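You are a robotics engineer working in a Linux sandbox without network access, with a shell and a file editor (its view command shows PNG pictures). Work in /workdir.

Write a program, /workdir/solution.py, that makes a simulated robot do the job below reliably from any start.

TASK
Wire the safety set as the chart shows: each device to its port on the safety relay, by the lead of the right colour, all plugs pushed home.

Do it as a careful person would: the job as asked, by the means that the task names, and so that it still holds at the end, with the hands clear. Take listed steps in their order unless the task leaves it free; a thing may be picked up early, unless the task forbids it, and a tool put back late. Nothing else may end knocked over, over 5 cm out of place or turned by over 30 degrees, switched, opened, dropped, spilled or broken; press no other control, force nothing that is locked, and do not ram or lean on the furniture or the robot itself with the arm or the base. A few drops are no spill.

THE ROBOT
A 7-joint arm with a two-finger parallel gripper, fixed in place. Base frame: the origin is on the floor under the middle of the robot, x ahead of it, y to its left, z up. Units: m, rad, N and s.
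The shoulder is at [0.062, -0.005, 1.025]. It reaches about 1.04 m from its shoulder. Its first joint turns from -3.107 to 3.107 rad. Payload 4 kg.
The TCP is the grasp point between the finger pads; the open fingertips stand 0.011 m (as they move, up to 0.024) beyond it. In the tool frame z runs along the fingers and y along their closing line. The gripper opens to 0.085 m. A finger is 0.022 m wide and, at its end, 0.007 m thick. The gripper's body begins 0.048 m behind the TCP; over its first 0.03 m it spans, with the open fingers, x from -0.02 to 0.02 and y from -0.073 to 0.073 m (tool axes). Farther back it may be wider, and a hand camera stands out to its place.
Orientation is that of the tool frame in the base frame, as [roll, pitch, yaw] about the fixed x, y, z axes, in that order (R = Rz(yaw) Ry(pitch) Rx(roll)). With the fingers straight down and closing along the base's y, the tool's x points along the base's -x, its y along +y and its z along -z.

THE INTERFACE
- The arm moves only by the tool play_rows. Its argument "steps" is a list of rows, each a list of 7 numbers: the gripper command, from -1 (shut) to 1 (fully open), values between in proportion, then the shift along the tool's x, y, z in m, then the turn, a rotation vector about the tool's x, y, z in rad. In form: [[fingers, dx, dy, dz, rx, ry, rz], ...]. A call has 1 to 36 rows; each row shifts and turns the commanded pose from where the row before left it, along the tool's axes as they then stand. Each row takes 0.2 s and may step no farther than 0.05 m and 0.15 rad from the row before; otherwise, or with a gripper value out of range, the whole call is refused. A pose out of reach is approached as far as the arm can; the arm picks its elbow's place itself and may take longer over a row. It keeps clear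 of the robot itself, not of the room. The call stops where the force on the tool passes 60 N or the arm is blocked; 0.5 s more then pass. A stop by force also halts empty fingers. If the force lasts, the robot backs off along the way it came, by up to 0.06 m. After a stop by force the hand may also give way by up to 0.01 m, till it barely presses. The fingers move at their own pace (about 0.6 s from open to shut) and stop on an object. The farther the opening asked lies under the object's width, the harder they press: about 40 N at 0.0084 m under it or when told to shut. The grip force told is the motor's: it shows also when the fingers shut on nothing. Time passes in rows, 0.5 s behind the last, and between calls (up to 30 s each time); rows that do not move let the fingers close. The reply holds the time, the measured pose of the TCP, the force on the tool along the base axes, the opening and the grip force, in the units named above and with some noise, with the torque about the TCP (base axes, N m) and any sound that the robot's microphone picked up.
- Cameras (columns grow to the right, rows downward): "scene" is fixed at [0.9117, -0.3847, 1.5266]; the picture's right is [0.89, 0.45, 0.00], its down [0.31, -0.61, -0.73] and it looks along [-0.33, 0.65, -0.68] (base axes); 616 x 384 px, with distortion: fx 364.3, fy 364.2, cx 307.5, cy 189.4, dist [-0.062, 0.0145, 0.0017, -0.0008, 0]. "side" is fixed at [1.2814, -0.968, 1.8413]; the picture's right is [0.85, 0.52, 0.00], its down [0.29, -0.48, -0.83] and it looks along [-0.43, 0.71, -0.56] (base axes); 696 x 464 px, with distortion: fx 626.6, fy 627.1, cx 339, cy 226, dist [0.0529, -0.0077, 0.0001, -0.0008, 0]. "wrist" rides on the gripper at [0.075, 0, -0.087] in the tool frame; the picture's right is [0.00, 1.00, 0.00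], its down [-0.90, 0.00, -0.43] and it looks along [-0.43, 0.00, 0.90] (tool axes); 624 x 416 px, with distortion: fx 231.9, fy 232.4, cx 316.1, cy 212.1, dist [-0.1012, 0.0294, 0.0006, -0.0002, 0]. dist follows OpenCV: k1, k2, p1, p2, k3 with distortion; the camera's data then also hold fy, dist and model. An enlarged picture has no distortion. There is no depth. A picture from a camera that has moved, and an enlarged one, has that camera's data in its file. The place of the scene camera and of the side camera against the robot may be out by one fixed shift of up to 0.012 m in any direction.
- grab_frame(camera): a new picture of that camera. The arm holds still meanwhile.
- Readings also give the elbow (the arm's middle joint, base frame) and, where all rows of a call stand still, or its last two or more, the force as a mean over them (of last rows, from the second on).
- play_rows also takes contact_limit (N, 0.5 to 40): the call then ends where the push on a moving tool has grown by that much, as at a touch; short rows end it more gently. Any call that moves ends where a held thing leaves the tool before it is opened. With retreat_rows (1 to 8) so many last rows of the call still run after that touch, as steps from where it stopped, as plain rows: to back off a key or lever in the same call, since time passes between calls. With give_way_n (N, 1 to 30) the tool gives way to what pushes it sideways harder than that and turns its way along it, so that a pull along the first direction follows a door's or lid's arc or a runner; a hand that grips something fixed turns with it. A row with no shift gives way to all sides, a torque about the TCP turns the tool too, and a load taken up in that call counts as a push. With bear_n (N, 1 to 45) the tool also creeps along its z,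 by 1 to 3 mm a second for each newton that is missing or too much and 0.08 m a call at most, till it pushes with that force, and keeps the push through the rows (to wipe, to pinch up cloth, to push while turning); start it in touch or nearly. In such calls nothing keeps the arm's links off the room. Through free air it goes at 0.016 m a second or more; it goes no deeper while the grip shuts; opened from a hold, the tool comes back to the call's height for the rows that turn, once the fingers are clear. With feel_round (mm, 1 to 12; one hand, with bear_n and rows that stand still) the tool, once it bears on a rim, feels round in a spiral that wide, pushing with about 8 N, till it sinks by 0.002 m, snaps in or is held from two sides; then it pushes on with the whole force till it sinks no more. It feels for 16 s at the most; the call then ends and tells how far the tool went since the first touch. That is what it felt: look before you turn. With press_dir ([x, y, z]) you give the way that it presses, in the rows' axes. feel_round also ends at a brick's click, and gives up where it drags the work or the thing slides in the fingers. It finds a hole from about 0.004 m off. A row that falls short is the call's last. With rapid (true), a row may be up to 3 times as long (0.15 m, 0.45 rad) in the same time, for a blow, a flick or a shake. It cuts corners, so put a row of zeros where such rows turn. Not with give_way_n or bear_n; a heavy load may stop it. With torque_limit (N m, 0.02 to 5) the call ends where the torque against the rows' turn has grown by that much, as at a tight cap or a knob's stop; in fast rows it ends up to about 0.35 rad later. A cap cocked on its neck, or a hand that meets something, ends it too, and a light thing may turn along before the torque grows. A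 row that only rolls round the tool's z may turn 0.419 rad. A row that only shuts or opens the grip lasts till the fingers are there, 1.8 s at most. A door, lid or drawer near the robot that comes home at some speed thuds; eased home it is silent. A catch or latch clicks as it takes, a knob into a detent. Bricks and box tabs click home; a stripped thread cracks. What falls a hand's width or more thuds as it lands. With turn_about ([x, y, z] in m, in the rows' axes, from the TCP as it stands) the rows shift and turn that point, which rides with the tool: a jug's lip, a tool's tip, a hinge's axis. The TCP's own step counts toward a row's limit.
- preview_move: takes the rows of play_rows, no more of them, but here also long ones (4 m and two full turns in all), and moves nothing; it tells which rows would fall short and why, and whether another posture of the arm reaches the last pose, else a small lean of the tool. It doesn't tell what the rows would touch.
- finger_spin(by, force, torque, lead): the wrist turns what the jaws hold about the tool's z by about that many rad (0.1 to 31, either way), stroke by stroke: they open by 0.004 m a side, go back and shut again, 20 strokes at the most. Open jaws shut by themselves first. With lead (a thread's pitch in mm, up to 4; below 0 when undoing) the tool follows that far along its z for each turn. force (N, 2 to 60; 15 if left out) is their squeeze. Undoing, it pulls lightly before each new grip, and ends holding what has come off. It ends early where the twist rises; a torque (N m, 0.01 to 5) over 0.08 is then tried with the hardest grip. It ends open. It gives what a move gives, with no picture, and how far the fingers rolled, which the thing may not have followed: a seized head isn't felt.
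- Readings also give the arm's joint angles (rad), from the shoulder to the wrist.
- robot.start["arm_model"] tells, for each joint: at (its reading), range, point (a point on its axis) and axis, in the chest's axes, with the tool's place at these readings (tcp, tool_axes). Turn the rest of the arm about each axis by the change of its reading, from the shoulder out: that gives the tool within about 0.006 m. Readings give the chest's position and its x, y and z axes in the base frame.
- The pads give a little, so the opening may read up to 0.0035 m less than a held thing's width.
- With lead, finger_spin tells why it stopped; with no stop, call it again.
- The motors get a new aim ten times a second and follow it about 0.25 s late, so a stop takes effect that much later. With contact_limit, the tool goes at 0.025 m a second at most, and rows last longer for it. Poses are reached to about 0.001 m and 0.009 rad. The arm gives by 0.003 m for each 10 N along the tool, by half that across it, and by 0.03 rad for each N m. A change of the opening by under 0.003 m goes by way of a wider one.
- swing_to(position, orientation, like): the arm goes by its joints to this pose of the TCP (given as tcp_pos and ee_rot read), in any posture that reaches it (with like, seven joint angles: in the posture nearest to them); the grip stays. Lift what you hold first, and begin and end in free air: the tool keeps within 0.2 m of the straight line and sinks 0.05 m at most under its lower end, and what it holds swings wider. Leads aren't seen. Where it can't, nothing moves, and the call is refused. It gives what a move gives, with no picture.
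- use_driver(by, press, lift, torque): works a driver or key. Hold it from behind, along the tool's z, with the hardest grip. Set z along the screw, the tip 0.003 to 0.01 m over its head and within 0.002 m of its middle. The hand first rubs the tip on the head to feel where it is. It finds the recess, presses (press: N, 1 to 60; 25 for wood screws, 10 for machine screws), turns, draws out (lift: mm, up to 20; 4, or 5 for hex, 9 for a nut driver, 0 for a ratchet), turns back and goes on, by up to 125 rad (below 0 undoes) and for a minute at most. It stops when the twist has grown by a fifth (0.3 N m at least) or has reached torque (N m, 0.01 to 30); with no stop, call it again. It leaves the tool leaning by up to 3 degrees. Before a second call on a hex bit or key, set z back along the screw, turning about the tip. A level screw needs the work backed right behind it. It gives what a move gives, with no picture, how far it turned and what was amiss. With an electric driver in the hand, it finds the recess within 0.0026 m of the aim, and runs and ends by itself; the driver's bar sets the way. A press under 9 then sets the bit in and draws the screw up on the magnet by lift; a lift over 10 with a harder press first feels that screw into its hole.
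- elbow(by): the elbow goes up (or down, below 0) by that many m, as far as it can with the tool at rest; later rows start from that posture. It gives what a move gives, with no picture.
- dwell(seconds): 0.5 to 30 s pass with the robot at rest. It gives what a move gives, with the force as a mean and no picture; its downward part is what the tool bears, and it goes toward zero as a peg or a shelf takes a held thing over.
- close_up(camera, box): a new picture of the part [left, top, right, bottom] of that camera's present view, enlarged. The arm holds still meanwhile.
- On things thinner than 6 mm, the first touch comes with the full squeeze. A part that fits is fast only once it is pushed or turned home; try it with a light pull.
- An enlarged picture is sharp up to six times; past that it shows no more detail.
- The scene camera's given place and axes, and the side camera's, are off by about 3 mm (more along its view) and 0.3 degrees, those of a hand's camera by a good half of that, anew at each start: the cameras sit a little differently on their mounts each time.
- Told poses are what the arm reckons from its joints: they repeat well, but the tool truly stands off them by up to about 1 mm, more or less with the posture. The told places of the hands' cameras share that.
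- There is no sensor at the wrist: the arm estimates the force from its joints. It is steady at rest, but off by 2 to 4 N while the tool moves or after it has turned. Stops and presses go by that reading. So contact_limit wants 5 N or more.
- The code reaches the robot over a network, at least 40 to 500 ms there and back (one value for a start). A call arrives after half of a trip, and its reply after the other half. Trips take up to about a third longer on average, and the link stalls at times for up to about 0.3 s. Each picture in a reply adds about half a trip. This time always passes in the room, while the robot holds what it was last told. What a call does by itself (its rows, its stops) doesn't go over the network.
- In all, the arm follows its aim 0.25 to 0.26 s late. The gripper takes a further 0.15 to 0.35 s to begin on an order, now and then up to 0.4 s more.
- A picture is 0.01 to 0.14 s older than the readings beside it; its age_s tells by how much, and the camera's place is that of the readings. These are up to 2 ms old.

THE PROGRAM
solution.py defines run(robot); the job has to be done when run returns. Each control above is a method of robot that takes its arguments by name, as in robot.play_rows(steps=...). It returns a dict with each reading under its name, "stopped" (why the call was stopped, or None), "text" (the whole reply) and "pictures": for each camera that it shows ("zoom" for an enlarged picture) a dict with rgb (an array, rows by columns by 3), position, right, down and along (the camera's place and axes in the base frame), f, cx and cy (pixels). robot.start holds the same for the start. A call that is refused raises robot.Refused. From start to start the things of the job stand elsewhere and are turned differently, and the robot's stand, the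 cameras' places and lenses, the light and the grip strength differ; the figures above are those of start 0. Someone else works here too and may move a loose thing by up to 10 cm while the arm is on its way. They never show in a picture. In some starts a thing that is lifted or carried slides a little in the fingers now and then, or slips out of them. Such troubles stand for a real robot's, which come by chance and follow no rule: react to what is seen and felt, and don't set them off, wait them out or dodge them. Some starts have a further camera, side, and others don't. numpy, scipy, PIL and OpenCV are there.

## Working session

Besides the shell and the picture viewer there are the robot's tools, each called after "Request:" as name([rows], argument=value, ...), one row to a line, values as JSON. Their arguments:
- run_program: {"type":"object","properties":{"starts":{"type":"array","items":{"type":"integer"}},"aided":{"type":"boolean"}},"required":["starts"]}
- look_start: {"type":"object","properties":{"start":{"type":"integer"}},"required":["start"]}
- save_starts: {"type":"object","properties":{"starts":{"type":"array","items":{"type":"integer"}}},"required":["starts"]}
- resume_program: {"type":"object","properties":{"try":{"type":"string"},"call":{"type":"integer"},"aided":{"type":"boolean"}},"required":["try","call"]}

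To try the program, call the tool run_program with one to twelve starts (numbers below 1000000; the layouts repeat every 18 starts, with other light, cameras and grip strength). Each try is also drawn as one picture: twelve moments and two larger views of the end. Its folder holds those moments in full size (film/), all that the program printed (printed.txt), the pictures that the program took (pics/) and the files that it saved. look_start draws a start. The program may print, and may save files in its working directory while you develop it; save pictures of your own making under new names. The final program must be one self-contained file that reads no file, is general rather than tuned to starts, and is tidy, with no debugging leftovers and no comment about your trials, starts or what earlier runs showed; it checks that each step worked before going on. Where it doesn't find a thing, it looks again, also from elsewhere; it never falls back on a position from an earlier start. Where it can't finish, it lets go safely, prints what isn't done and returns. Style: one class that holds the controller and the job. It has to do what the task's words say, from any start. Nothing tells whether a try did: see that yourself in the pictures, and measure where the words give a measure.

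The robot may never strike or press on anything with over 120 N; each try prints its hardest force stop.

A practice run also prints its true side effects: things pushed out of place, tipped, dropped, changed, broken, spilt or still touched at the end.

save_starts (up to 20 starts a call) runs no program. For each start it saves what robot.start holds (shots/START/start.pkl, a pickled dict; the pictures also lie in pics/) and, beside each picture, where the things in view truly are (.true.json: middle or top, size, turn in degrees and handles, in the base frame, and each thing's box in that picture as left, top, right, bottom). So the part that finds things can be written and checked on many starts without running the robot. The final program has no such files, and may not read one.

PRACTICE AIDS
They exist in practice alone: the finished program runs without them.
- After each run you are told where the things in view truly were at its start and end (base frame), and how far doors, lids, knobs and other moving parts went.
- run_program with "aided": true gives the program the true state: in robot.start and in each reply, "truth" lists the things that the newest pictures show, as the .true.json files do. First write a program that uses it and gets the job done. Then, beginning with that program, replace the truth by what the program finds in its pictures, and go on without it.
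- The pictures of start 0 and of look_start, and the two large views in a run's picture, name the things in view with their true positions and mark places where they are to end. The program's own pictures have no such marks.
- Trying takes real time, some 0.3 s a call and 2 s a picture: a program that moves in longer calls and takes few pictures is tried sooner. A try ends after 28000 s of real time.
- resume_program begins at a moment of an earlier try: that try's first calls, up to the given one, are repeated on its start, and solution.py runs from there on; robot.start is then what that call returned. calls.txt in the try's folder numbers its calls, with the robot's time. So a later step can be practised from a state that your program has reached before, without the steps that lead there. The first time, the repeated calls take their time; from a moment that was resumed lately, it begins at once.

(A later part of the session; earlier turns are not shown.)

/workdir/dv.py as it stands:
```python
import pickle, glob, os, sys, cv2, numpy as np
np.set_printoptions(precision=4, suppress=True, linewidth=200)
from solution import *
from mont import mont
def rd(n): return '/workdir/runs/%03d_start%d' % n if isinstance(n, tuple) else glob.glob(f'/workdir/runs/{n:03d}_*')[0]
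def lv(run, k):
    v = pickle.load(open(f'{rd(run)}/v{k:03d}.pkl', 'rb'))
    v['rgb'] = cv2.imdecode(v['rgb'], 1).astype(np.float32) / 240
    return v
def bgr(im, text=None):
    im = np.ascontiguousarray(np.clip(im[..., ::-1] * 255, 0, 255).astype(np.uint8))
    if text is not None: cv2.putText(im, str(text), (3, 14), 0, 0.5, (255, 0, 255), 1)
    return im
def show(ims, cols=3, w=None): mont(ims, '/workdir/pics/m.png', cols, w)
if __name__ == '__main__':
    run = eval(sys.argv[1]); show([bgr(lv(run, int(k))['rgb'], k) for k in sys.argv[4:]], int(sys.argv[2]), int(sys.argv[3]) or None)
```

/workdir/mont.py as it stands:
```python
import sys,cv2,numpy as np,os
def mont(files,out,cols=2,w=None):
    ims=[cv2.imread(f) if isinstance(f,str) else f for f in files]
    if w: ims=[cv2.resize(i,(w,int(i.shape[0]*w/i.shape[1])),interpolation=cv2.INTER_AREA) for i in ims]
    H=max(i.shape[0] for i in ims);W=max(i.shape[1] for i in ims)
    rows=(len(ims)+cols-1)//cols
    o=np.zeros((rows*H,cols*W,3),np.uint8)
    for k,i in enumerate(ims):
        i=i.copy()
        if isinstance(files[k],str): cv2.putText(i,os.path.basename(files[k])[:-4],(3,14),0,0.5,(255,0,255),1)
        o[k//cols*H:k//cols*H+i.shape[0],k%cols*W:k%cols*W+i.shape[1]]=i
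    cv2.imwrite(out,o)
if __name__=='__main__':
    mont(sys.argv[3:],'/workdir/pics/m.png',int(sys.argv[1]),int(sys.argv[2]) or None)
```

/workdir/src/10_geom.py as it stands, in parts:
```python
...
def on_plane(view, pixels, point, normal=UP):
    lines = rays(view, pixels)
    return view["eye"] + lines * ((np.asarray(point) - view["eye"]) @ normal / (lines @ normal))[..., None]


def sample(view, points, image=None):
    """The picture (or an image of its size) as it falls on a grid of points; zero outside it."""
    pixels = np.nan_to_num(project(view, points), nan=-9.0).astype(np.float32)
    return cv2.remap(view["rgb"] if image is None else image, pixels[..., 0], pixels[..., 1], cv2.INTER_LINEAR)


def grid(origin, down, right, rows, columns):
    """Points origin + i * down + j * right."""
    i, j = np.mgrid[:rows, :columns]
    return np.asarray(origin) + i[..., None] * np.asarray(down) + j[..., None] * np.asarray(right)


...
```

View /workdir/pics/m.png

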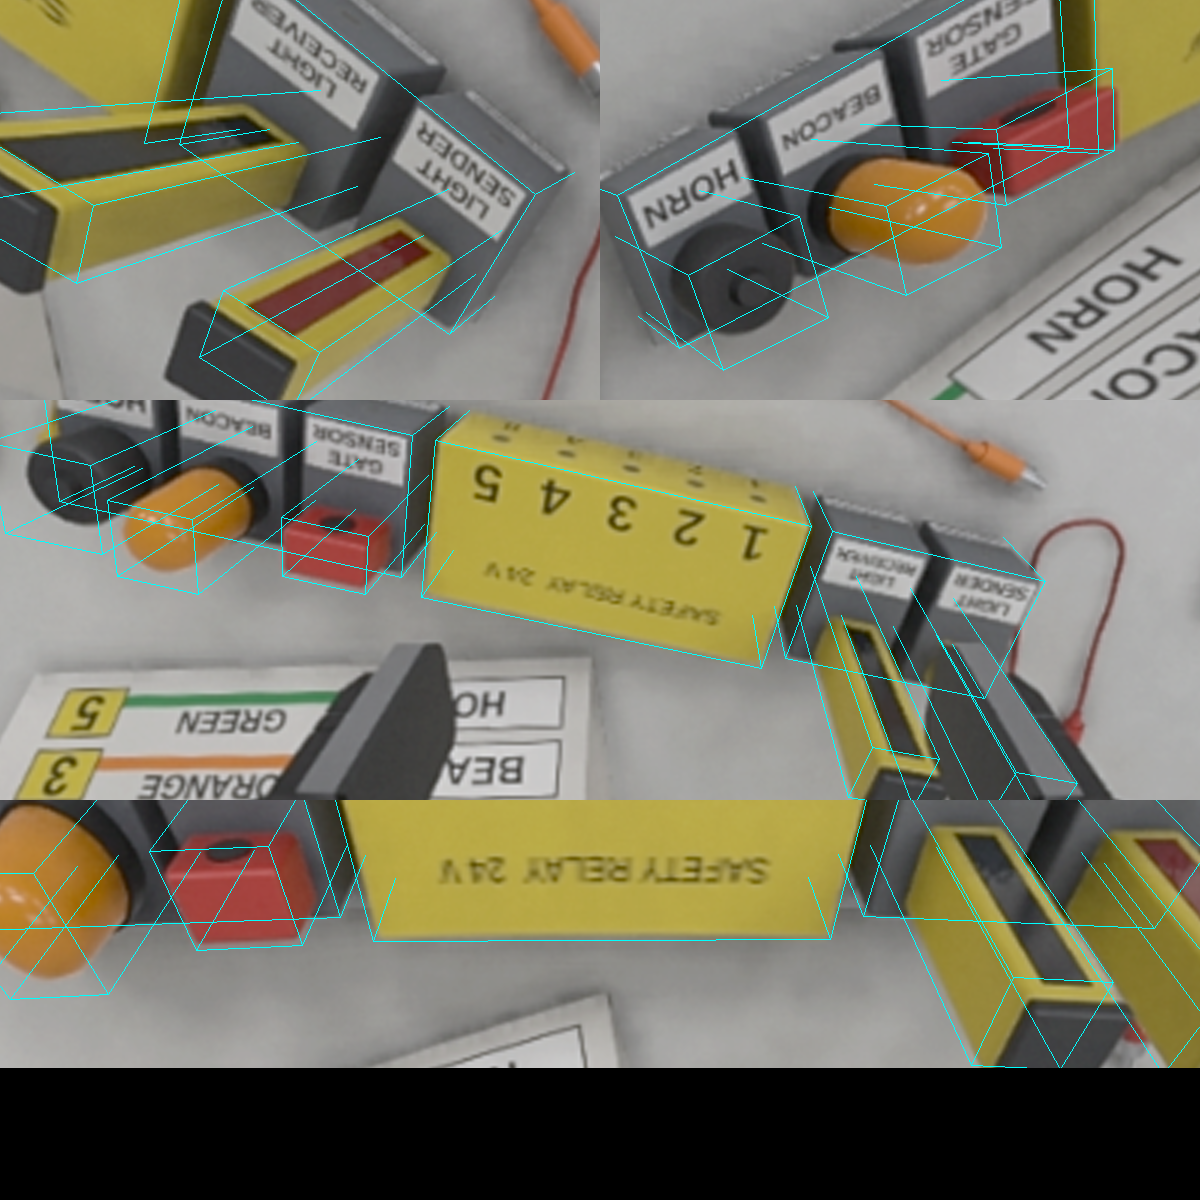

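```bash
cd /workdir; python3 dv.py '(12,17)' 1 0 10; python3 - <<'EOF'
from dv import *
show([bgr(lv((12,s),10)['rgb'],s) for s in (17,8,12,3)],2)
EOF
```

```text
(no output)
```

View /workdir/pics/m.png

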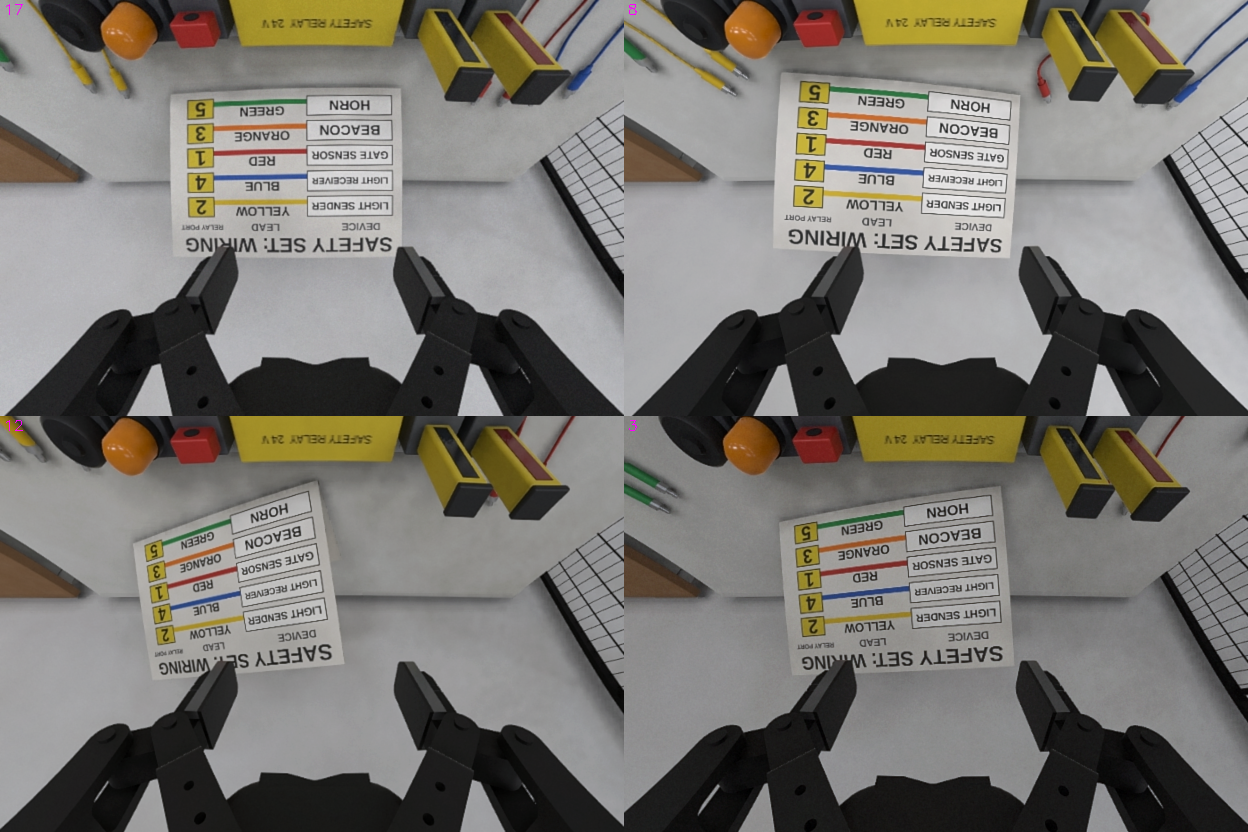

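```bash
cd /workdir; python3 - <<'EOF'
from dv import *
v=lv((12,17),10)
bl,br=on_plane(v,[[401,88],[170.5,94.5]],[0,0,0.001]); tl,tr=on_plane(v,[[401.5,256],[173,256]],[0,0,0.264])
print(bl,br,tl,tr,np.linalg.norm(bl-br),np.linalg.norm(tl-tr),np.linalg.norm(tl-bl))
o=(bl+br)/2; r=(br-bl)/np.linalg.norm(br-bl); u=(tl+tr)/2-o; u-=r*(u@r); u/=np.linalg.norm(u); print(o,r,u,np.degrees(np.arcsin(u[2])))
st=0.0005
im=bgr(sample(v,grid(o+0.3*u-0.22*r,-st*u,st*r,620,880)))
for a in range(-200,201,20):
    x=int((a/1000+0.22)/st); cv2.line(im,(x,0),(x,620),(0,200,0),1); cv2.putText(im,str(a),(x+2,615),0,0.4,(255,0,0))
for a in range(0,301,20):
    y=int((0.3-a/1000)/st); cv2.line(im,(0,y),(880,y),(0,200,0),1); cv2.putText(im,str(a),(2,y-2),0,0.4,(255,0,0))
f=[sample(lv((12,17),k),grid([0,y+0.035,0.03],[0,0,-0.00025],[0,-0.00025,0],120,280)) for k,y in ((7,.212),(7,.142),(8,-.142),(8,-.21),(8,-.278))]
t=sample(lv((12,17),9),grid([0.05,0.1,0.06],[-0.00025,0,0],[0,-0.00025,0],200,800))
side=np.zeros((820,880,3),np.uint8); side[:620]=im; side[620:,:800]=bgr(t)
col=np.zeros((820,280,3),np.uint8); col[:600]=bgr(np.vstack(f))
show([np.hstack([side,col])],1)
EOF
```

```text
[0.194 0.152 0.001] [ 0.2006 -0.2749  0.001 ] [0.3479 0.1549 0.264 ] [ 0.3544 -0.2755  0.264 ] 0.42691196351183835 0.4305031040967326 0.30474962522130433
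[ 0.1973 -0.0615  0.001 ] [ 0.0155 -0.9999 -0.    ] [0.5049 0.0078 0.8631] 59.67207802441026
```

View /workdir/pics/m.png

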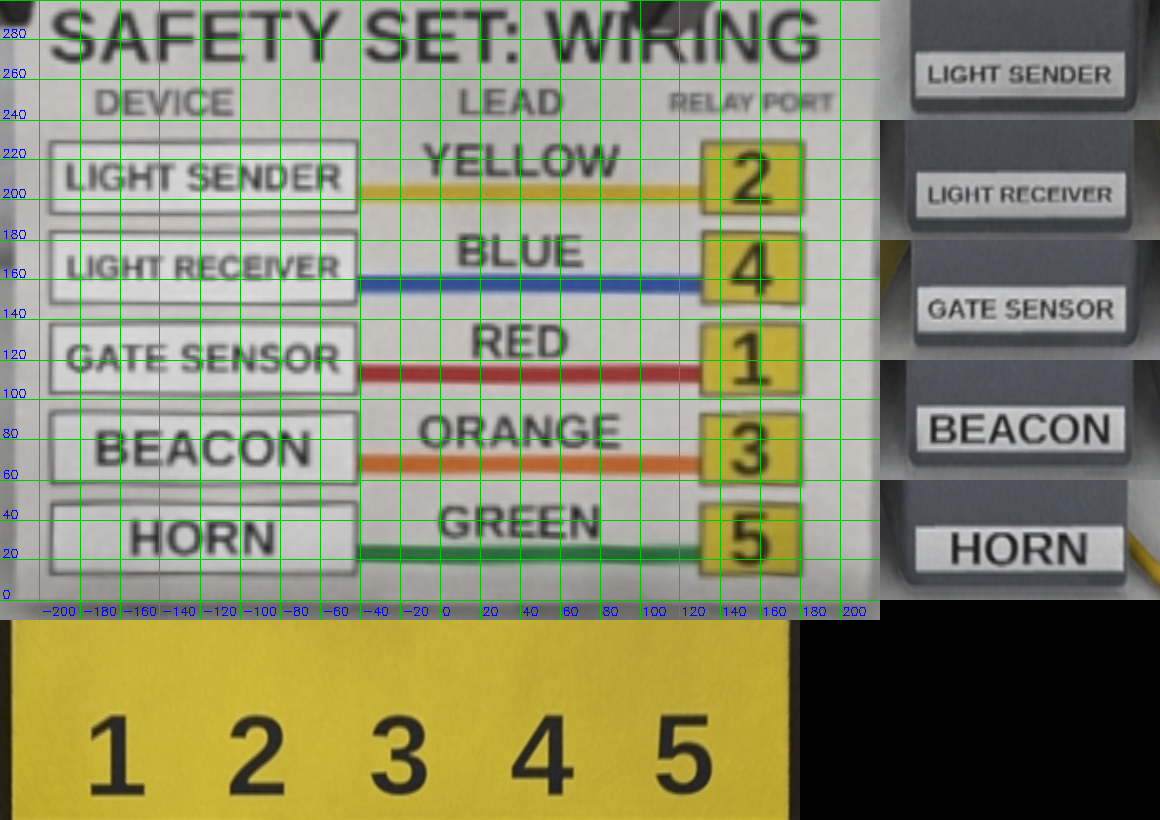

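```bash
cd /workdir; ls; cat build.sh; wc -l src/*; cat src/00_head.py src/10_geom.py src/20_rack.py
```

```text
__pycache__
base.py
build.sh
dev.py
dv.py
mont.py
pics
runs
shots
solution.py
src
start0
t1.py
t2.py
t3.py
t4.py
#!/bin/bash
# dev build; "final" strips the DEV lines
cd /workdir
if [ "$1" = final ]; then cat $(ls src/*.py | grep -v _dev) | grep -v '# DEV' > solution.py; else cat src/*.py > solution.py; fi
python3 -m py_compile solution.py
   37 src/00_head.py
   86 src/10_geom.py
   54 src/20_rack.py
  150 src/60_class.py
   72 src/62_find.py
   18 src/90_dev.py
   12 src/95_job.py
  429 total
"""Wires the safety set as its chart shows.

The program finds the rack of devices, reads the chart, and then takes the leads one by one:
it grips a plug, lays the lead out in front of the rack, pushes the plug into its relay port,
and does the same with the other plug at the device.

Most places are in the rack's frame: the origin is on the table under the relay's middle port,
x points into the rack, y along it to the left and z up. Lengths are in metres.
"""
import cv2
import numpy as np
from scipy import ndimage
from scipy.optimize import least_squares, linear_sum_assignment
from scipy.spatial.transform import Rotation

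# The rack: sockets along its face, and its parts as boxes (x0, x1, y0, y1, top).
PORT_Y = (0.072, 0.036, 0.0, -0.036, -0.072)
DEVICE_Y = (0.212, 0.142, -0.142, -0.210, -0.278)
SOCKET_Z = 0.038
RELAY_LENGTH, RELAY_DEPTH, RACK_TOP = 0.200, 0.094, 0.058
RACK_BOXES = ((0.0, 0.096, -0.312, 0.242, 0.060),
              (0.048, 0.084, 0.122, 0.232, 0.185),
              (0.028, 0.090, -0.312, -0.116, 0.125))
USUAL_BENCH_HEIGHT = 0.75

# The arm.
UPPER_ARM, FOREARM, TOOL_LENGTH = 0.4208, 0.3144, 0.3095
WRIST_REACH = (0.262, 0.715)
WRIST_BEND = 1.88
FULL_OPENING = 0.085
SAFE_Z = 0.31
FREE_ROLL_MIDDLE = 0.5

HUES = {"red": (340, 10), "orange": (10, 34), "yellow": (34, 70), "green": (95, 175), "blue": (195, 250)}
UP = np.array([0.0, 0.0, 1.0])


# ---------------------------------------------------------------- geometry

def turn_z(angle):
    return Rotation.from_euler("z", angle).as_matrix()


def heading(yaw, pitch=0.0):
    """Unit vector with the given compass angle and rise."""
    return np.array([np.cos(yaw) * np.cos(pitch), np.sin(yaw) * np.cos(pitch), np.sin(pitch)])


def tool_axes(yaw, tilt=0.0):
    """Fingers down, hand camera looking towards yaw; tilt swings the fingertips that way too."""
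    return Rotation.from_euler("yz", [-tilt, yaw]).as_matrix() @ np.diag([-1.0, 1.0, -1.0])


def wrap(angle):
    return (angle + np.pi) % (2 * np.pi) - np.pi


def box_corners(box):
    x0, x1, y0, y1, top = box
    return np.array([[x, y, z] for x in (x0, x1) for y in (y0, y1) for z in (0.0, top)])


def project(view, points):
    """Pixel places of points; NaN for those behind the camera or far outside its field."""
    q = (np.asarray(points) - view["eye"]) @ view["axes"].T
    depth = np.where(q[..., 2] > 1e-3, q[..., 2], np.nan)
    x, y = q[..., 0] / depth, q[..., 1] / depth
    if "dist" in view:
        k1, k2, p1, p2, k3 = view["dist"]
        r2 = np.where(x * x + y * y < 4.0, x * x + y * y, np.nan)
        k = 1 + r2 * (k1 + r2 * (k2 + r2 * k3))
        x, y = x * k + 2 * p1 * x * y + p2 * (r2 + 2 * x * x), y * k + p1 * (r2 + 2 * y * y) + 2 * p2 * x * y
    return np.stack([view["cx"] + view["f"] * x, view["cy"] + view.get("fy", view["f"]) * y], -1)


def rays(view, pixels):
    """Unit lines of sight through pixels."""
    pixels = np.asarray(pixels, float)
    xy = (pixels - [view["cx"], view["cy"]]) / [view["f"], view.get("fy", view["f"])]
    if "dist" in view:
        xy = cv2.undistortPoints(xy.reshape(-1, 1, 2), np.eye(3), np.array(view["dist"], float)).reshape(xy.shape)
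    lines = xy @ view["axes"][:2] + view["axes"][2]
    return lines / np.linalg.norm(lines, axis=-1, keepdims=True)


def on_plane(view, pixels, point, normal=UP):
    lines = rays(view, pixels)
    return view["eye"] + lines * ((np.asarray(point) - view["eye"]) @ normal / (lines @ normal))[..., None]


def sample(view, points, image=None):
    """The picture (or an image of its size) as it falls on a grid of points; zero outside it."""
    pixels = np.nan_to_num(project(view, points), nan=-9.0).astype(np.float32)
    return cv2.remap(view["rgb"] if image is None else image, pixels[..., 0], pixels[..., 1], cv2.INTER_LINEAR)


def grid(origin, down, right, rows, columns):
    """Points origin + i * down + j * right."""
    i, j = np.mgrid[:rows, :columns]
    return np.asarray(origin) + i[..., None] * np.asarray(down) + j[..., None] * np.asarray(right)


def disc(radius):
    return cv2.getStructuringElement(cv2.MORPH_ELLIPSE, (2 * int(radius) + 1,) * 2)


# ---------------------------------------------------------------- colours

def white_balance(rgb):
    """Channel gains that make the greyish part of a picture grey."""
    pixels = rgb.reshape(-1, 3)[::7].astype(np.float32)
    pixels = pixels[pixels.sum(1) > np.percentile(pixels.sum(1), 40)]
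    shares = pixels / pixels.mean(1, keepdims=True)
    greyish = np.ptp(shares, axis=1) < 0.3
    return 1 / np.median(shares[greyish] if greyish.sum() > 100 else shares, axis=0)


def colour_mask(rgb, colour, saturation=0.4):
    hue, sat, value = cv2.split(cv2.cvtColor(rgb, cv2.COLOR_RGB2HSV))
    low, high = HUES[colour]
    return (((hue - low) % 360 < (high - low) % 360) & (sat > saturation) & (value * sat > 0.07)).astype(np.uint8)


# ---------------------------------------------------------------- the rack

def relay_outline(view, top_z):
    """Middle, length and long direction of the relay's yellow top, were it at height top_z."""
    step = 0.002
    points = grid([-1.1, -1.1, top_z], [step, 0, 0], [0, step, 0], 1100, 1100)
    mask = cv2.morphologyEx(colour_mask(sample(view, points), "yellow", 0.5), cv2.MORPH_CLOSE, disc(3))
    count, labels = cv2.connectedComponents(cv2.morphologyEx(mask, cv2.MORPH_OPEN, disc(13)))
    best = None
    for label in range(1, count):
        blob = cv2.dilate((labels == label).astype(np.uint8), disc(6)) & mask
        middle, sides, angle = cv2.minAreaRect(np.argwhere(blob).astype(np.float32))
        length, width = max(sides) * step, min(sides) * step
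        if 0.14 < length < 0.30 and 0.35 < width / length < 0.8 and (best is None or blob.sum() > best[0]):
            along = np.radians(angle) + (np.pi / 2 if sides[1] > sides[0] else 0)
            best = (blob.sum(), np.array([-1.1 + middle[0] * step, -1.1 + middle[1] * step, top_z]), length, along)
    return best and best[1:]


def find_socket(view, y, reach=0.012):
    """Pixel place of the empty socket (dark hole, bright rim) near y on the rack's face, or None."""
    step, half = 0.00025, 30
    count = int(reach / step) + half
    points = grid([0, y + count * step, SOCKET_Z + count * step], [0, 0, -step], [0, -step, 0], 2 * count + 1, 2 * count + 1)
    patch = sample(view, points)
    radius = np.hypot(*np.mgrid[-half:half + 1, -half:half + 1]) * step
    hole, rim = radius < 0.0040, np.abs(radius - 0.0050) < 0.0004
    face = (radius > 0.0060) & (radius < 0.0075)
    lightness = np.log(cv2.GaussianBlur(patch.mean(2), (0, 0), 1.0) + 0.03)

    def mean(image, zone):
        return cv2.filter2D(image, -1, (zone / zone.sum()).astype(np.float32))[half:-half, half:-half]

    def spread(zone):
        return np.sqrt(np.maximum(mean(lightness ** 2, zone) - mean(lightness, zone) ** 2, 0))

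    score = mean(lightness, rim) + 0.5 * mean(lightness, face) - 1.5 * mean(lightness, hole)
    score -= 2 * spread(face) + spread(hole)
    i, j = np.unravel_index(np.argmax(score), score.shape)
    if score[i, j] < 0.15 or min(i, j) == 0 or max(i, j) == len(score) - 1:
        return None
    return project(view, points[i + half, j + half])


def fit_rack(sightings):
    """Shift and turn of the rack that best explain (view, socket's y, pixel) sightings, and the misfit."""
    def misses(p):
        return np.concatenate([np.cross(turn_z(p[3]) @ [0, y, SOCKET_Z] + p[:3] - view["eye"], rays(view, pixel))
                               for view, y, pixel in sightings])

    fit = least_squares(misses, np.zeros(4), loss="soft_l1", f_scale=0.001)
    return fit.x[:3], fit.x[3], np.linalg.norm(fit.fun.reshape(-1, 3), axis=1)
```

```bash
cd /workdir; cat src/60_class.py src/62_find.py src/90_dev.py src/95_job.py; cat dv.py
```

```text
class Wiring:
    """The robot's controller and the wiring job."""

    def __init__(self, robot):
        self.robot = robot
        self.reading = robot.start
        self.origin, self.axes = np.zeros(3), np.eye(3)
        self.aim = self.measured()
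        self.opening = FULL_OPENING
        self.gains = {name: white_balance(p["rgb"]) for name, p in robot.start["pictures"].items()}
        self.lens = robot.start["pictures"]["wrist"]
        position, axes = self.aim
        self.mount = (axes.T @ (self.lens["position"] - position),
                      np.array([self.lens[k] for k in ("right", "down", "along")]) @ axes)
        self.mount_error = np.zeros(3)
        self.chart_box = None

    # ------------------------------------------------------------ frames and pictures

    def measured(self):
        """The tool's place and axes as last read."""
        axes = Rotation.from_euler("xyz", self.reading["ee_rot"]).as_matrix()
        return (self.reading["tcp_pos"] - self.origin) @ self.axes, self.axes.T @ axes

    def shoulder(self):
        start = self.robot.start
        return (np.add(start["chest position"], [*start["arm_model"]["point"][0][:2], 0]) - self.origin) @ self.axes

    def shift_frame(self, shift, turn=0.0):
        """Moves the working frame's origin to shift and turns the frame about the vertical."""
        rotation = turn_z(turn)
        self.origin, self.axes = self.origin + self.axes @ shift, self.axes @ rotation
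        self.aim = (self.aim[0] - shift) @ rotation, rotation.T @ self.aim[1]

    def view(self, picture, camera):
        """A picture with balanced colours and its camera's place in the working frame."""
        view = {k: picture[k] for k in ("f", "fy", "cx", "cy", "dist") if k in picture}
        view["rgb"] = np.asarray(picture["rgb"], np.float32) * (self.gains[camera] / 255).astype(np.float32)
        view["eye"] = (picture["position"] - self.origin) @ self.axes
        view["axes"] = np.array([picture[k] for k in ("right", "down", "along")]) @ self.axes
        if camera == "wrist":
            view["eye"] += self.aim[1] @ self.mount_error
            view["tool"], view["opening"] = self.measured(), self.reading["finger_gap"]
        self.dump(view)  # DEV
        return view

    def look(self, camera="wrist"):
        return self.view(self.robot.grab_frame(camera=camera)["pictures"][camera], camera)

    def look_closely(self, points):
        """An enlarged hand-camera picture that holds the points."""
        position, axes = self.measured()
        now = dict(self.lens, eye=position + axes @ (self.mount[0] + self.mount_error), axes=self.mount[1] @ axes.T)
        size = np.array(self.lens["rgb"].shape[1::-1])
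        pixels = np.clip(np.nan_to_num(project(now, points)), 0, size)
        low, high = pixels.min(0), pixels.max(0)
        span = size * np.clip(((high - low) / size).max(), 1 / 6, 0.95)
        corner = np.clip((low + high - span) / 2, 0, size - span)
        box = [int(v) for v in (*corner, *(corner + span))]
        return self.view(self.robot.close_up(camera="wrist", box=box)["pictures"]["zoom"], "wrist")

    # ------------------------------------------------------------ motion

    def yaw(self):
        """The tool's yaw, counted so that the last joint's range is one unbroken stretch."""
        position, axes = self.aim
        return self.unwound(position, np.arctan2(-axes[0, 1], axes[1, 1]))

    def bearing(self, position):
        offset = np.asarray(position) - self.shoulder()
        return np.arctan2(offset[1], offset[0])

    def unwound(self, position, yaw):
        middle = self.bearing(position) + FREE_ROLL_MIDDLE
        return middle + wrap(yaw - middle)

    def reaches(self, position, yaw=0.0, tilt=0.0):
        """Whether the elbow and the wrist can bend as this pose needs."""
        fingers = tool_axes(yaw, tilt)[:, 2]
        span = position - TOOL_LENGTH * fingers - self.shoulder()
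        length = np.linalg.norm(span)
        if not WRIST_REACH[0] < length < WRIST_REACH[1]:
            return False
        corner = np.arccos((FOREARM ** 2 + length ** 2 - UPPER_ARM ** 2) / (2 * FOREARM * length))
        forearm = heading(np.arctan2(span[1], span[0]), np.arcsin(span[2] / length) - 0.85 * corner)
        return forearm @ fingers > np.cos(WRIST_BEND)

    def play(self, poses, still=0, **options):
        """Runs through the poses, a row each; returns whether the last one was reached."""
        fingers = float(np.clip(2 * self.opening / FULL_OPENING - 1, -1, 1))
        poses = list(poses) + [poses[-1]] * still
        for first in range(0, len(poses), 36):
            rows, (position, axes) = [], self.aim
            for next_position, next_axes in poses[first:first + 36]:
                turn = Rotation.from_matrix(axes.T @ next_axes).as_rotvec()
                rows.append([fingers, *((next_position - position) @ axes).tolist(), *turn.tolist()])
                position, axes = next_position, next_axes
            self.reading = self.robot.play_rows(steps=rows, **options)
            self.aim = position, axes
            self.trace()  # DEV
            if self.reading["stopped"] or "out of reach" in self.reading["text"]:
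                self.aim = self.measured()
                return False
        return True

    def go(self, *waypoints, step=0.04, still=0, **options):
        """Moves through (position, yaw, tilt) waypoints in straight lines, the yaw inside the joint's range."""
        position, axes = self.aim
        pose = np.array([*position, self.yaw(), np.arctan2(-axes[2, 0], -axes[2, 2])])
        poses = []
        for position, yaw, tilt in waypoints:
            target = np.array([*position, self.unwound(position, yaw), tilt])
            change = target - pose
            count = int(np.ceil(max(np.linalg.norm(change[:3]) / step, np.linalg.norm(change[3:]) / 0.13, 1)))
            poses += [(p[:3], tool_axes(*p[3:])) for p in np.linspace(pose, target, count + 1)[1:]]
            pose = target
        return self.play(poses, still, **options)

    def slide(self, shift, step=0.04, still=0, **options):
        """Shifts the tool without turning it."""
        position, axes = self.aim
        count = int(np.ceil(max(np.linalg.norm(shift) / step, 1)))
        return self.play([(position + np.multiply(shift, k / count), axes) for k in range(1, count + 1)], still, **options)

    def set_fingers(self, opening):
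        self.opening = opening
        self.slide([0, 0, 0], still=2)

    def arm_pose(self, joints):
        """The tool's place and axes in the base frame at the given joint angles."""
        model = self.robot.start["arm_model"]
        rotation, shift = np.eye(3), np.array(self.robot.start["chest position"])
        for point, axis, change in zip(np.array(model["point"]), np.array(model["axis"]), np.subtract(joints, model["at"])):
            turn = Rotation.from_rotvec(axis * change).as_matrix()
            rotation, shift = rotation @ turn, shift + rotation @ (point - turn @ point)
        return rotation @ model["tcp"] + shift, rotation @ np.array(model["tool_axes"]).T

    def flip_wrist(self, bearing):
        """Turns the wrist over, so that the last joint is mid-range when the camera is on the robot's side."""
        for wrist in ([0.55, 0.25, 2.6], [0.55 - np.pi, -0.25, 2.6 - np.pi]):
            joints = [bearing - 0.6, 0.1, -0.7, 1.85, *wrist]
            position, axes = self.arm_pose(joints)
            self.reading = self.robot.swing_to(position=position.tolist(), like=joints,
                                               orientation=Rotation.from_matrix(axes).as_euler("xyz").tolist())
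            self.aim = (position - self.origin) @ self.axes, self.axes.T @ axes
            self.trace()  # DEV
        position, axes = self.aim
        turn = Rotation.from_matrix(axes.T @ tool_axes(self.bearing(position), 0.8)).as_rotvec()
        self.play([(position, axes @ Rotation.from_rotvec(turn * k / 5).as_matrix()) for k in range(1, 6)])

    # ------------------------------------------------------------ finding the rack

    def find_rack(self):
        """Puts the working frame on the rack."""
        top = USUAL_BENCH_HEIGHT + RACK_TOP
        shoulder = self.shoulder()
        seen = [relay_outline(self.view(p, name), top) for name, p in self.robot.start["pictures"].items()]
        bearings = [self.bearing(outline[0]) for outline in seen if outline] + [0.0, 0.8, -0.8]
        self.slide([0, 0, max(0.0, top + 0.28 - self.aim[0][2])])
        self.flip_wrist(bearings[0])
        for bearing in bearings:
            self.go((shoulder * [1, 1, 0] + 0.40 * heading(bearing) + (top + 0.28) * UP, bearing, 0.0))
            outline = relay_outline(self.look(), top)
            if outline and self.frame_from_relay(outline) and self.frame_from_sockets():
                return
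            self.slide([0, 0, top + 0.28 - self.origin[2] - self.aim[0][2]])
            self.shift_frame(-self.origin @ self.axes, -np.arctan2(self.axes[1, 0], self.axes[0, 0]))
        raise RuntimeError("the safety relay was not found")

    def frame_from_relay(self, outline):
        """Looks down on the relay, whose known length tells its height."""
        middle, _, along = outline
        facing = along + np.pi / 2 if abs(wrap(along + np.pi / 2 - self.bearing(middle))) < np.pi / 2 else along - np.pi / 2
        self.go((middle + 0.02 * heading(facing) + 0.26 * UP, facing, 0.0))
        view = self.look()
        outline = relay_outline(view, middle[2])
        if not outline:
            return False
        middle, length, along = outline
        middle = view["eye"] + (middle - view["eye"]) * RELAY_LENGTH / length
        facing += wrap(2 * (along + np.pi / 2 - facing)) / 2
        self.shift_frame(middle - RELAY_DEPTH / 2 * heading(facing) - RACK_TOP * UP, facing)
        return True

    def frame_from_sockets(self):
        """Refines the frame on the sockets, and keeps the pictures of the rack's face."""
        for places, reach in (((0.0,), 0.016), ((0.16, -0.20, 0.0), 0.008)):
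            sightings, pictures = [], []
            for y in places:
                self.go(([-0.03, y, 0.14], 0.0, 0.42))
                view = self.look_closely([[0, y + dy, SOCKET_Z + dz] for dy in (-0.115, 0.115) for dz in (-0.03, 0.03)])
                pictures.append((y, view))
                found = [(view, at, find_socket(view, at, reach)) for at in PORT_Y + DEVICE_Y if abs(at - y) < 0.1]
                sightings += [s for s in found if s[2] is not None]
            if len(sightings) < 2 * len(places) + 1:
                return False
            shift, turn, misses = fit_rack(sightings)
            self.log('rack', len(sightings), np.round(shift * 1000, 1), round(turn, 4), np.round(misses * 1000, 1))  # DEV
            if np.median(misses) > 0.0015:
                return False
            self.shift_frame(shift, turn)
        self.face_views = {y: dict(view, eye=(view["eye"] - shift) @ turn_z(turn), axes=view["axes"] @ turn_z(turn))
                           for y, view in pictures}
        return True

    def look_over(self, point):
        """Brings the hand camera over a point of the table, as nearly as the arm reaches, above all obstacles."""
        yaw, foot = self.bearing(point), np.array([*point[:2], 0.0])
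        for back in np.arange(0.0, 0.6, 0.02):
            tilt = max(0.0, np.arctan2(back, 0.38) - 0.2)
            position = foot - (back - 0.075 * np.cos(tilt) - 0.087 * np.sin(tilt)) * heading(yaw) + SAFE_Z * UP
            if self.reaches(position, yaw, tilt):
                break
        self.travel(position, yaw, tilt)

    def travel(self, position, yaw, tilt=0.0):
        """Rises to the safe height, goes round the shoulder to above the position, and comes down to it."""
        here, shoulder = self.aim[0], self.shoulder()
        height = max(SAFE_Z, position[2])
        self.slide([0, 0, max(0.0, SAFE_Z - here[2])])
        return self.go(([*position[:2], height], yaw, tilt), (position, yaw, tilt))

    dumps = 0
    def dump(self, view, tag=''):
        import pickle
        self.dumps += 1
        v = dict(view, rgb=np.clip(view['rgb'] * 240, 0, 255).astype(np.uint8), origin=self.origin, frame=self.axes, shoulder=self.shoulder())
        v['rgb'] = cv2.imencode('.png', v['rgb'])[1]
        pickle.dump(v, open(f'v{self.dumps:03d}.pkl', 'wb'))

    def trace(self):
        L = self.reading
        p, R = self.measured()
        extra = [l[:170] for l in L['text'].split('\n') if l.split(':')[0] not in ('t', 'tcp_pos', 'ee_rot', 'force', 'ft_torque', 'finger_gap', 'grip_force', 'joint angles', 'elbow', 'chest position', 'chest axes', "joints allow a turn about the tool's z of", 'mean force')]
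        self.log('  .', L['t'], np.round(p, 4), 'err', np.round(1000 * (p - self.aim[0]), 1), 'yaw %.2f' % self.yaw(), 'F', np.round(np.array(L['force']) @ self.axes, 1), 'gap', L['finger_gap'], 'J', np.round(L['joint angles'], 1), *extra)

    def log(self, *a):
        np.set_printoptions(precision=4, suppress=True, linewidth=250)
        with open('log.txt', 'a') as f: print(*a, file=f)

    def run(self):
        self.find_rack()
        self.log('frame', self.origin, np.degrees(np.arctan2(self.axes[1, 0], self.axes[0, 0])), self.shoulder(), 'dumps', self.dumps)
        self.travel([0.05, 0, 0.36], 0, 0.65)
        self.look()
        for x, y in ((0.0, 0.40), (-0.13, 0), (0.0, -0.44)):
            self.look_over([x, y, 0])
            self.look()


def run(robot):
    Wiring(robot).run()
import pickle, glob, os, sys, cv2, numpy as np
np.set_printoptions(precision=4, suppress=True, linewidth=200)
from solution import *
from mont import mont
def rd(n): return '/workdir/runs/%03d_start%d' % n if isinstance(n, tuple) else glob.glob(f'/workdir/runs/{n:03d}_*')[0]
def lv(run, k):
    v = pickle.load(open(f'{rd(run)}/v{k:03d}.pkl', 'rb'))
    v['rgb'] = cv2.imdecode(v['rgb'], 1).astype(np.float32) / 240
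    return v
def bgr(im, text=None):
    im = np.ascontiguousarray(np.clip(im[..., ::-1] * 255, 0, 255).astype(np.uint8))
    if text is not None: cv2.putText(im, str(text), (3, 14), 0, 0.5, (255, 0, 255), 1)
    return im
def show(ims, cols=3, w=None): mont(ims, '/workdir/pics/m.png', cols, w)
if __name__ == '__main__':
    run = eval(sys.argv[1]); show([bgr(lv(run, int(k))['rgb'], k) for k in sys.argv[4:]], int(sys.argv[2]), int(sys.argv[3]) or None)
```

```bash
cd /workdir; python3 -c "
from dv import *
ims=[]
for s in (3,8,12,14,15,17):
    ims.append(bgr(lv((12,s),10)['rgb'],s))
show(ims,3,624)
"; ls shots/0; cat shots/0/pics/*scene.true.json | head -80
```

```text
pics
start.pkl
{"time_s": 0.0, "things": [{"name": "yellow lead", "centre": [0.587, 0.078, 0.743], "corners": [[0.674, 0.066, 0.747], [0.663, 0.121, 0.747], [0.522, 0.085, 0.742], [0.532, 0.043, 0.742]], "top_z": 0.748, "box": [250, 251, 309, 280]}, {"name": "yellow plug", "centre": [0.689, 0.126, 0.748], "size": [0.016, 0.016, 0.058], "yaw": -79.0, "tilt": 91, "foot_top_z": [0.739, 0.757], "box": [308, 260, 331, 268]}, {"name": "yellow plug", "centre": [0.7, 0.072, 0.748], "size": [0.016, 0.016, 0.058], "yaw": -79.0, "tilt": 91, "foot_top_z": [0.739, 0.757], "box": [303, 277, 326, 286]}, {"name": "blue lead", "centre": [0.224, 0.7, 0.743], "corners": [[0.305, 0.733, 0.747], [0.269, 0.775, 0.747], [0.163, 0.67, 0.742], [0.183, 0.643, 0.742]], "top_z": 0.748, "box": [257, 111, 288, 123]}, {"name": "blue plug", "centre": [0.29, 0.793, 0.748], "size": [0.016, 0.016, 0.058], "yaw": -50.0, "tilt": 91, "foot_top_z": [0.739, 0.757]}, {"name": "blue plug", "centre": [0.326, 0.75, 0.748], "size": [0.016, 0.016, 0.058], "yaw": -50.0, "tilt": 91, "foot_top_z": [0.739, 0.757]}, {"name": "red lead", "centre": [0.379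, 0.609, 0.744], "corners": [[0.476, 0.611, 0.747], [0.433, 0.647, 0.747], [0.31, 0.621, 0.742], [0.315, 0.592, 0.742]], "top_z": 0.748, "box": [305, 135, 323, 145]}, {"name": "red plug", "centre": [0.45, 0.667, 0.748], "size": [0.016, 0.016, 0.058], "yaw": -39.0, "tilt": 91, "foot_top_z": [0.739, 0.757], "box": [316, 131, 331, 137]}, {"name": "red plug", "centre": [0.493, 0.632, 0.748], "size": [0.016, 0.016, 0.058], "yaw": -39.0, "tilt": 91, "foot_top_z": [0.739, 0.757], "box": [322, 139, 338, 145]}, {"name": "orange lead", "centre": [0.4, 0.344, 0.743], "corners": [[0.535, 0.242, 0.747], [0.535, 0.242, 0.747], [0.266, 0.447, 0.747], [0.266, 0.447, 0.747]], "top_z": 0.747, "box": [250, 152, 289, 214]}, {"name": "orange plug", "centre": [0.245, 0.464, 0.748], "size": [0.016, 0.016, 0.058], "yaw": -133.0, "tilt": 91, "foot_top_z": [0.738, 0.758], "box": [244, 143, 252, 153]}, {"name": "orange plug", "centre": [0.556, 0.226, 0.748], "size": [0.016, 0.016, 0.058], "yaw": 58.0, "tilt": 91, "foot_top_z": [0.738, 0.758], "box": [288, 214, 298, 229]}, {"name": "green lead", "centre": [0.851, -0.005, 0.743], "corners": [[0.851, -0.074, 0.742], [0.902, 0.066, 0.747], [0.849, 0.083, 0.747], [0.812, -0.059, 0.742]], "top_z": 0.748, "box": [334, 302, 392, 365]}, {"name": "green plug", "centre": [0.858, 0.109, 0.748], "size": [0.016, 0.016, 0.058], "yaw": -18.0, "tilt": 91, "foot_top_z": [0.739, 0.757], "box": [372, 286, 388, 304]}, {"name": "green plug", "centre": [0.91, 0.092, 0.748], "size": [0.016, 0.016, 0.058], "yaw": -18.0, "tilt": 91, "foot_top_z": [0.739, 0.757], "box": [390, 300, 407, 319]}]}
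```

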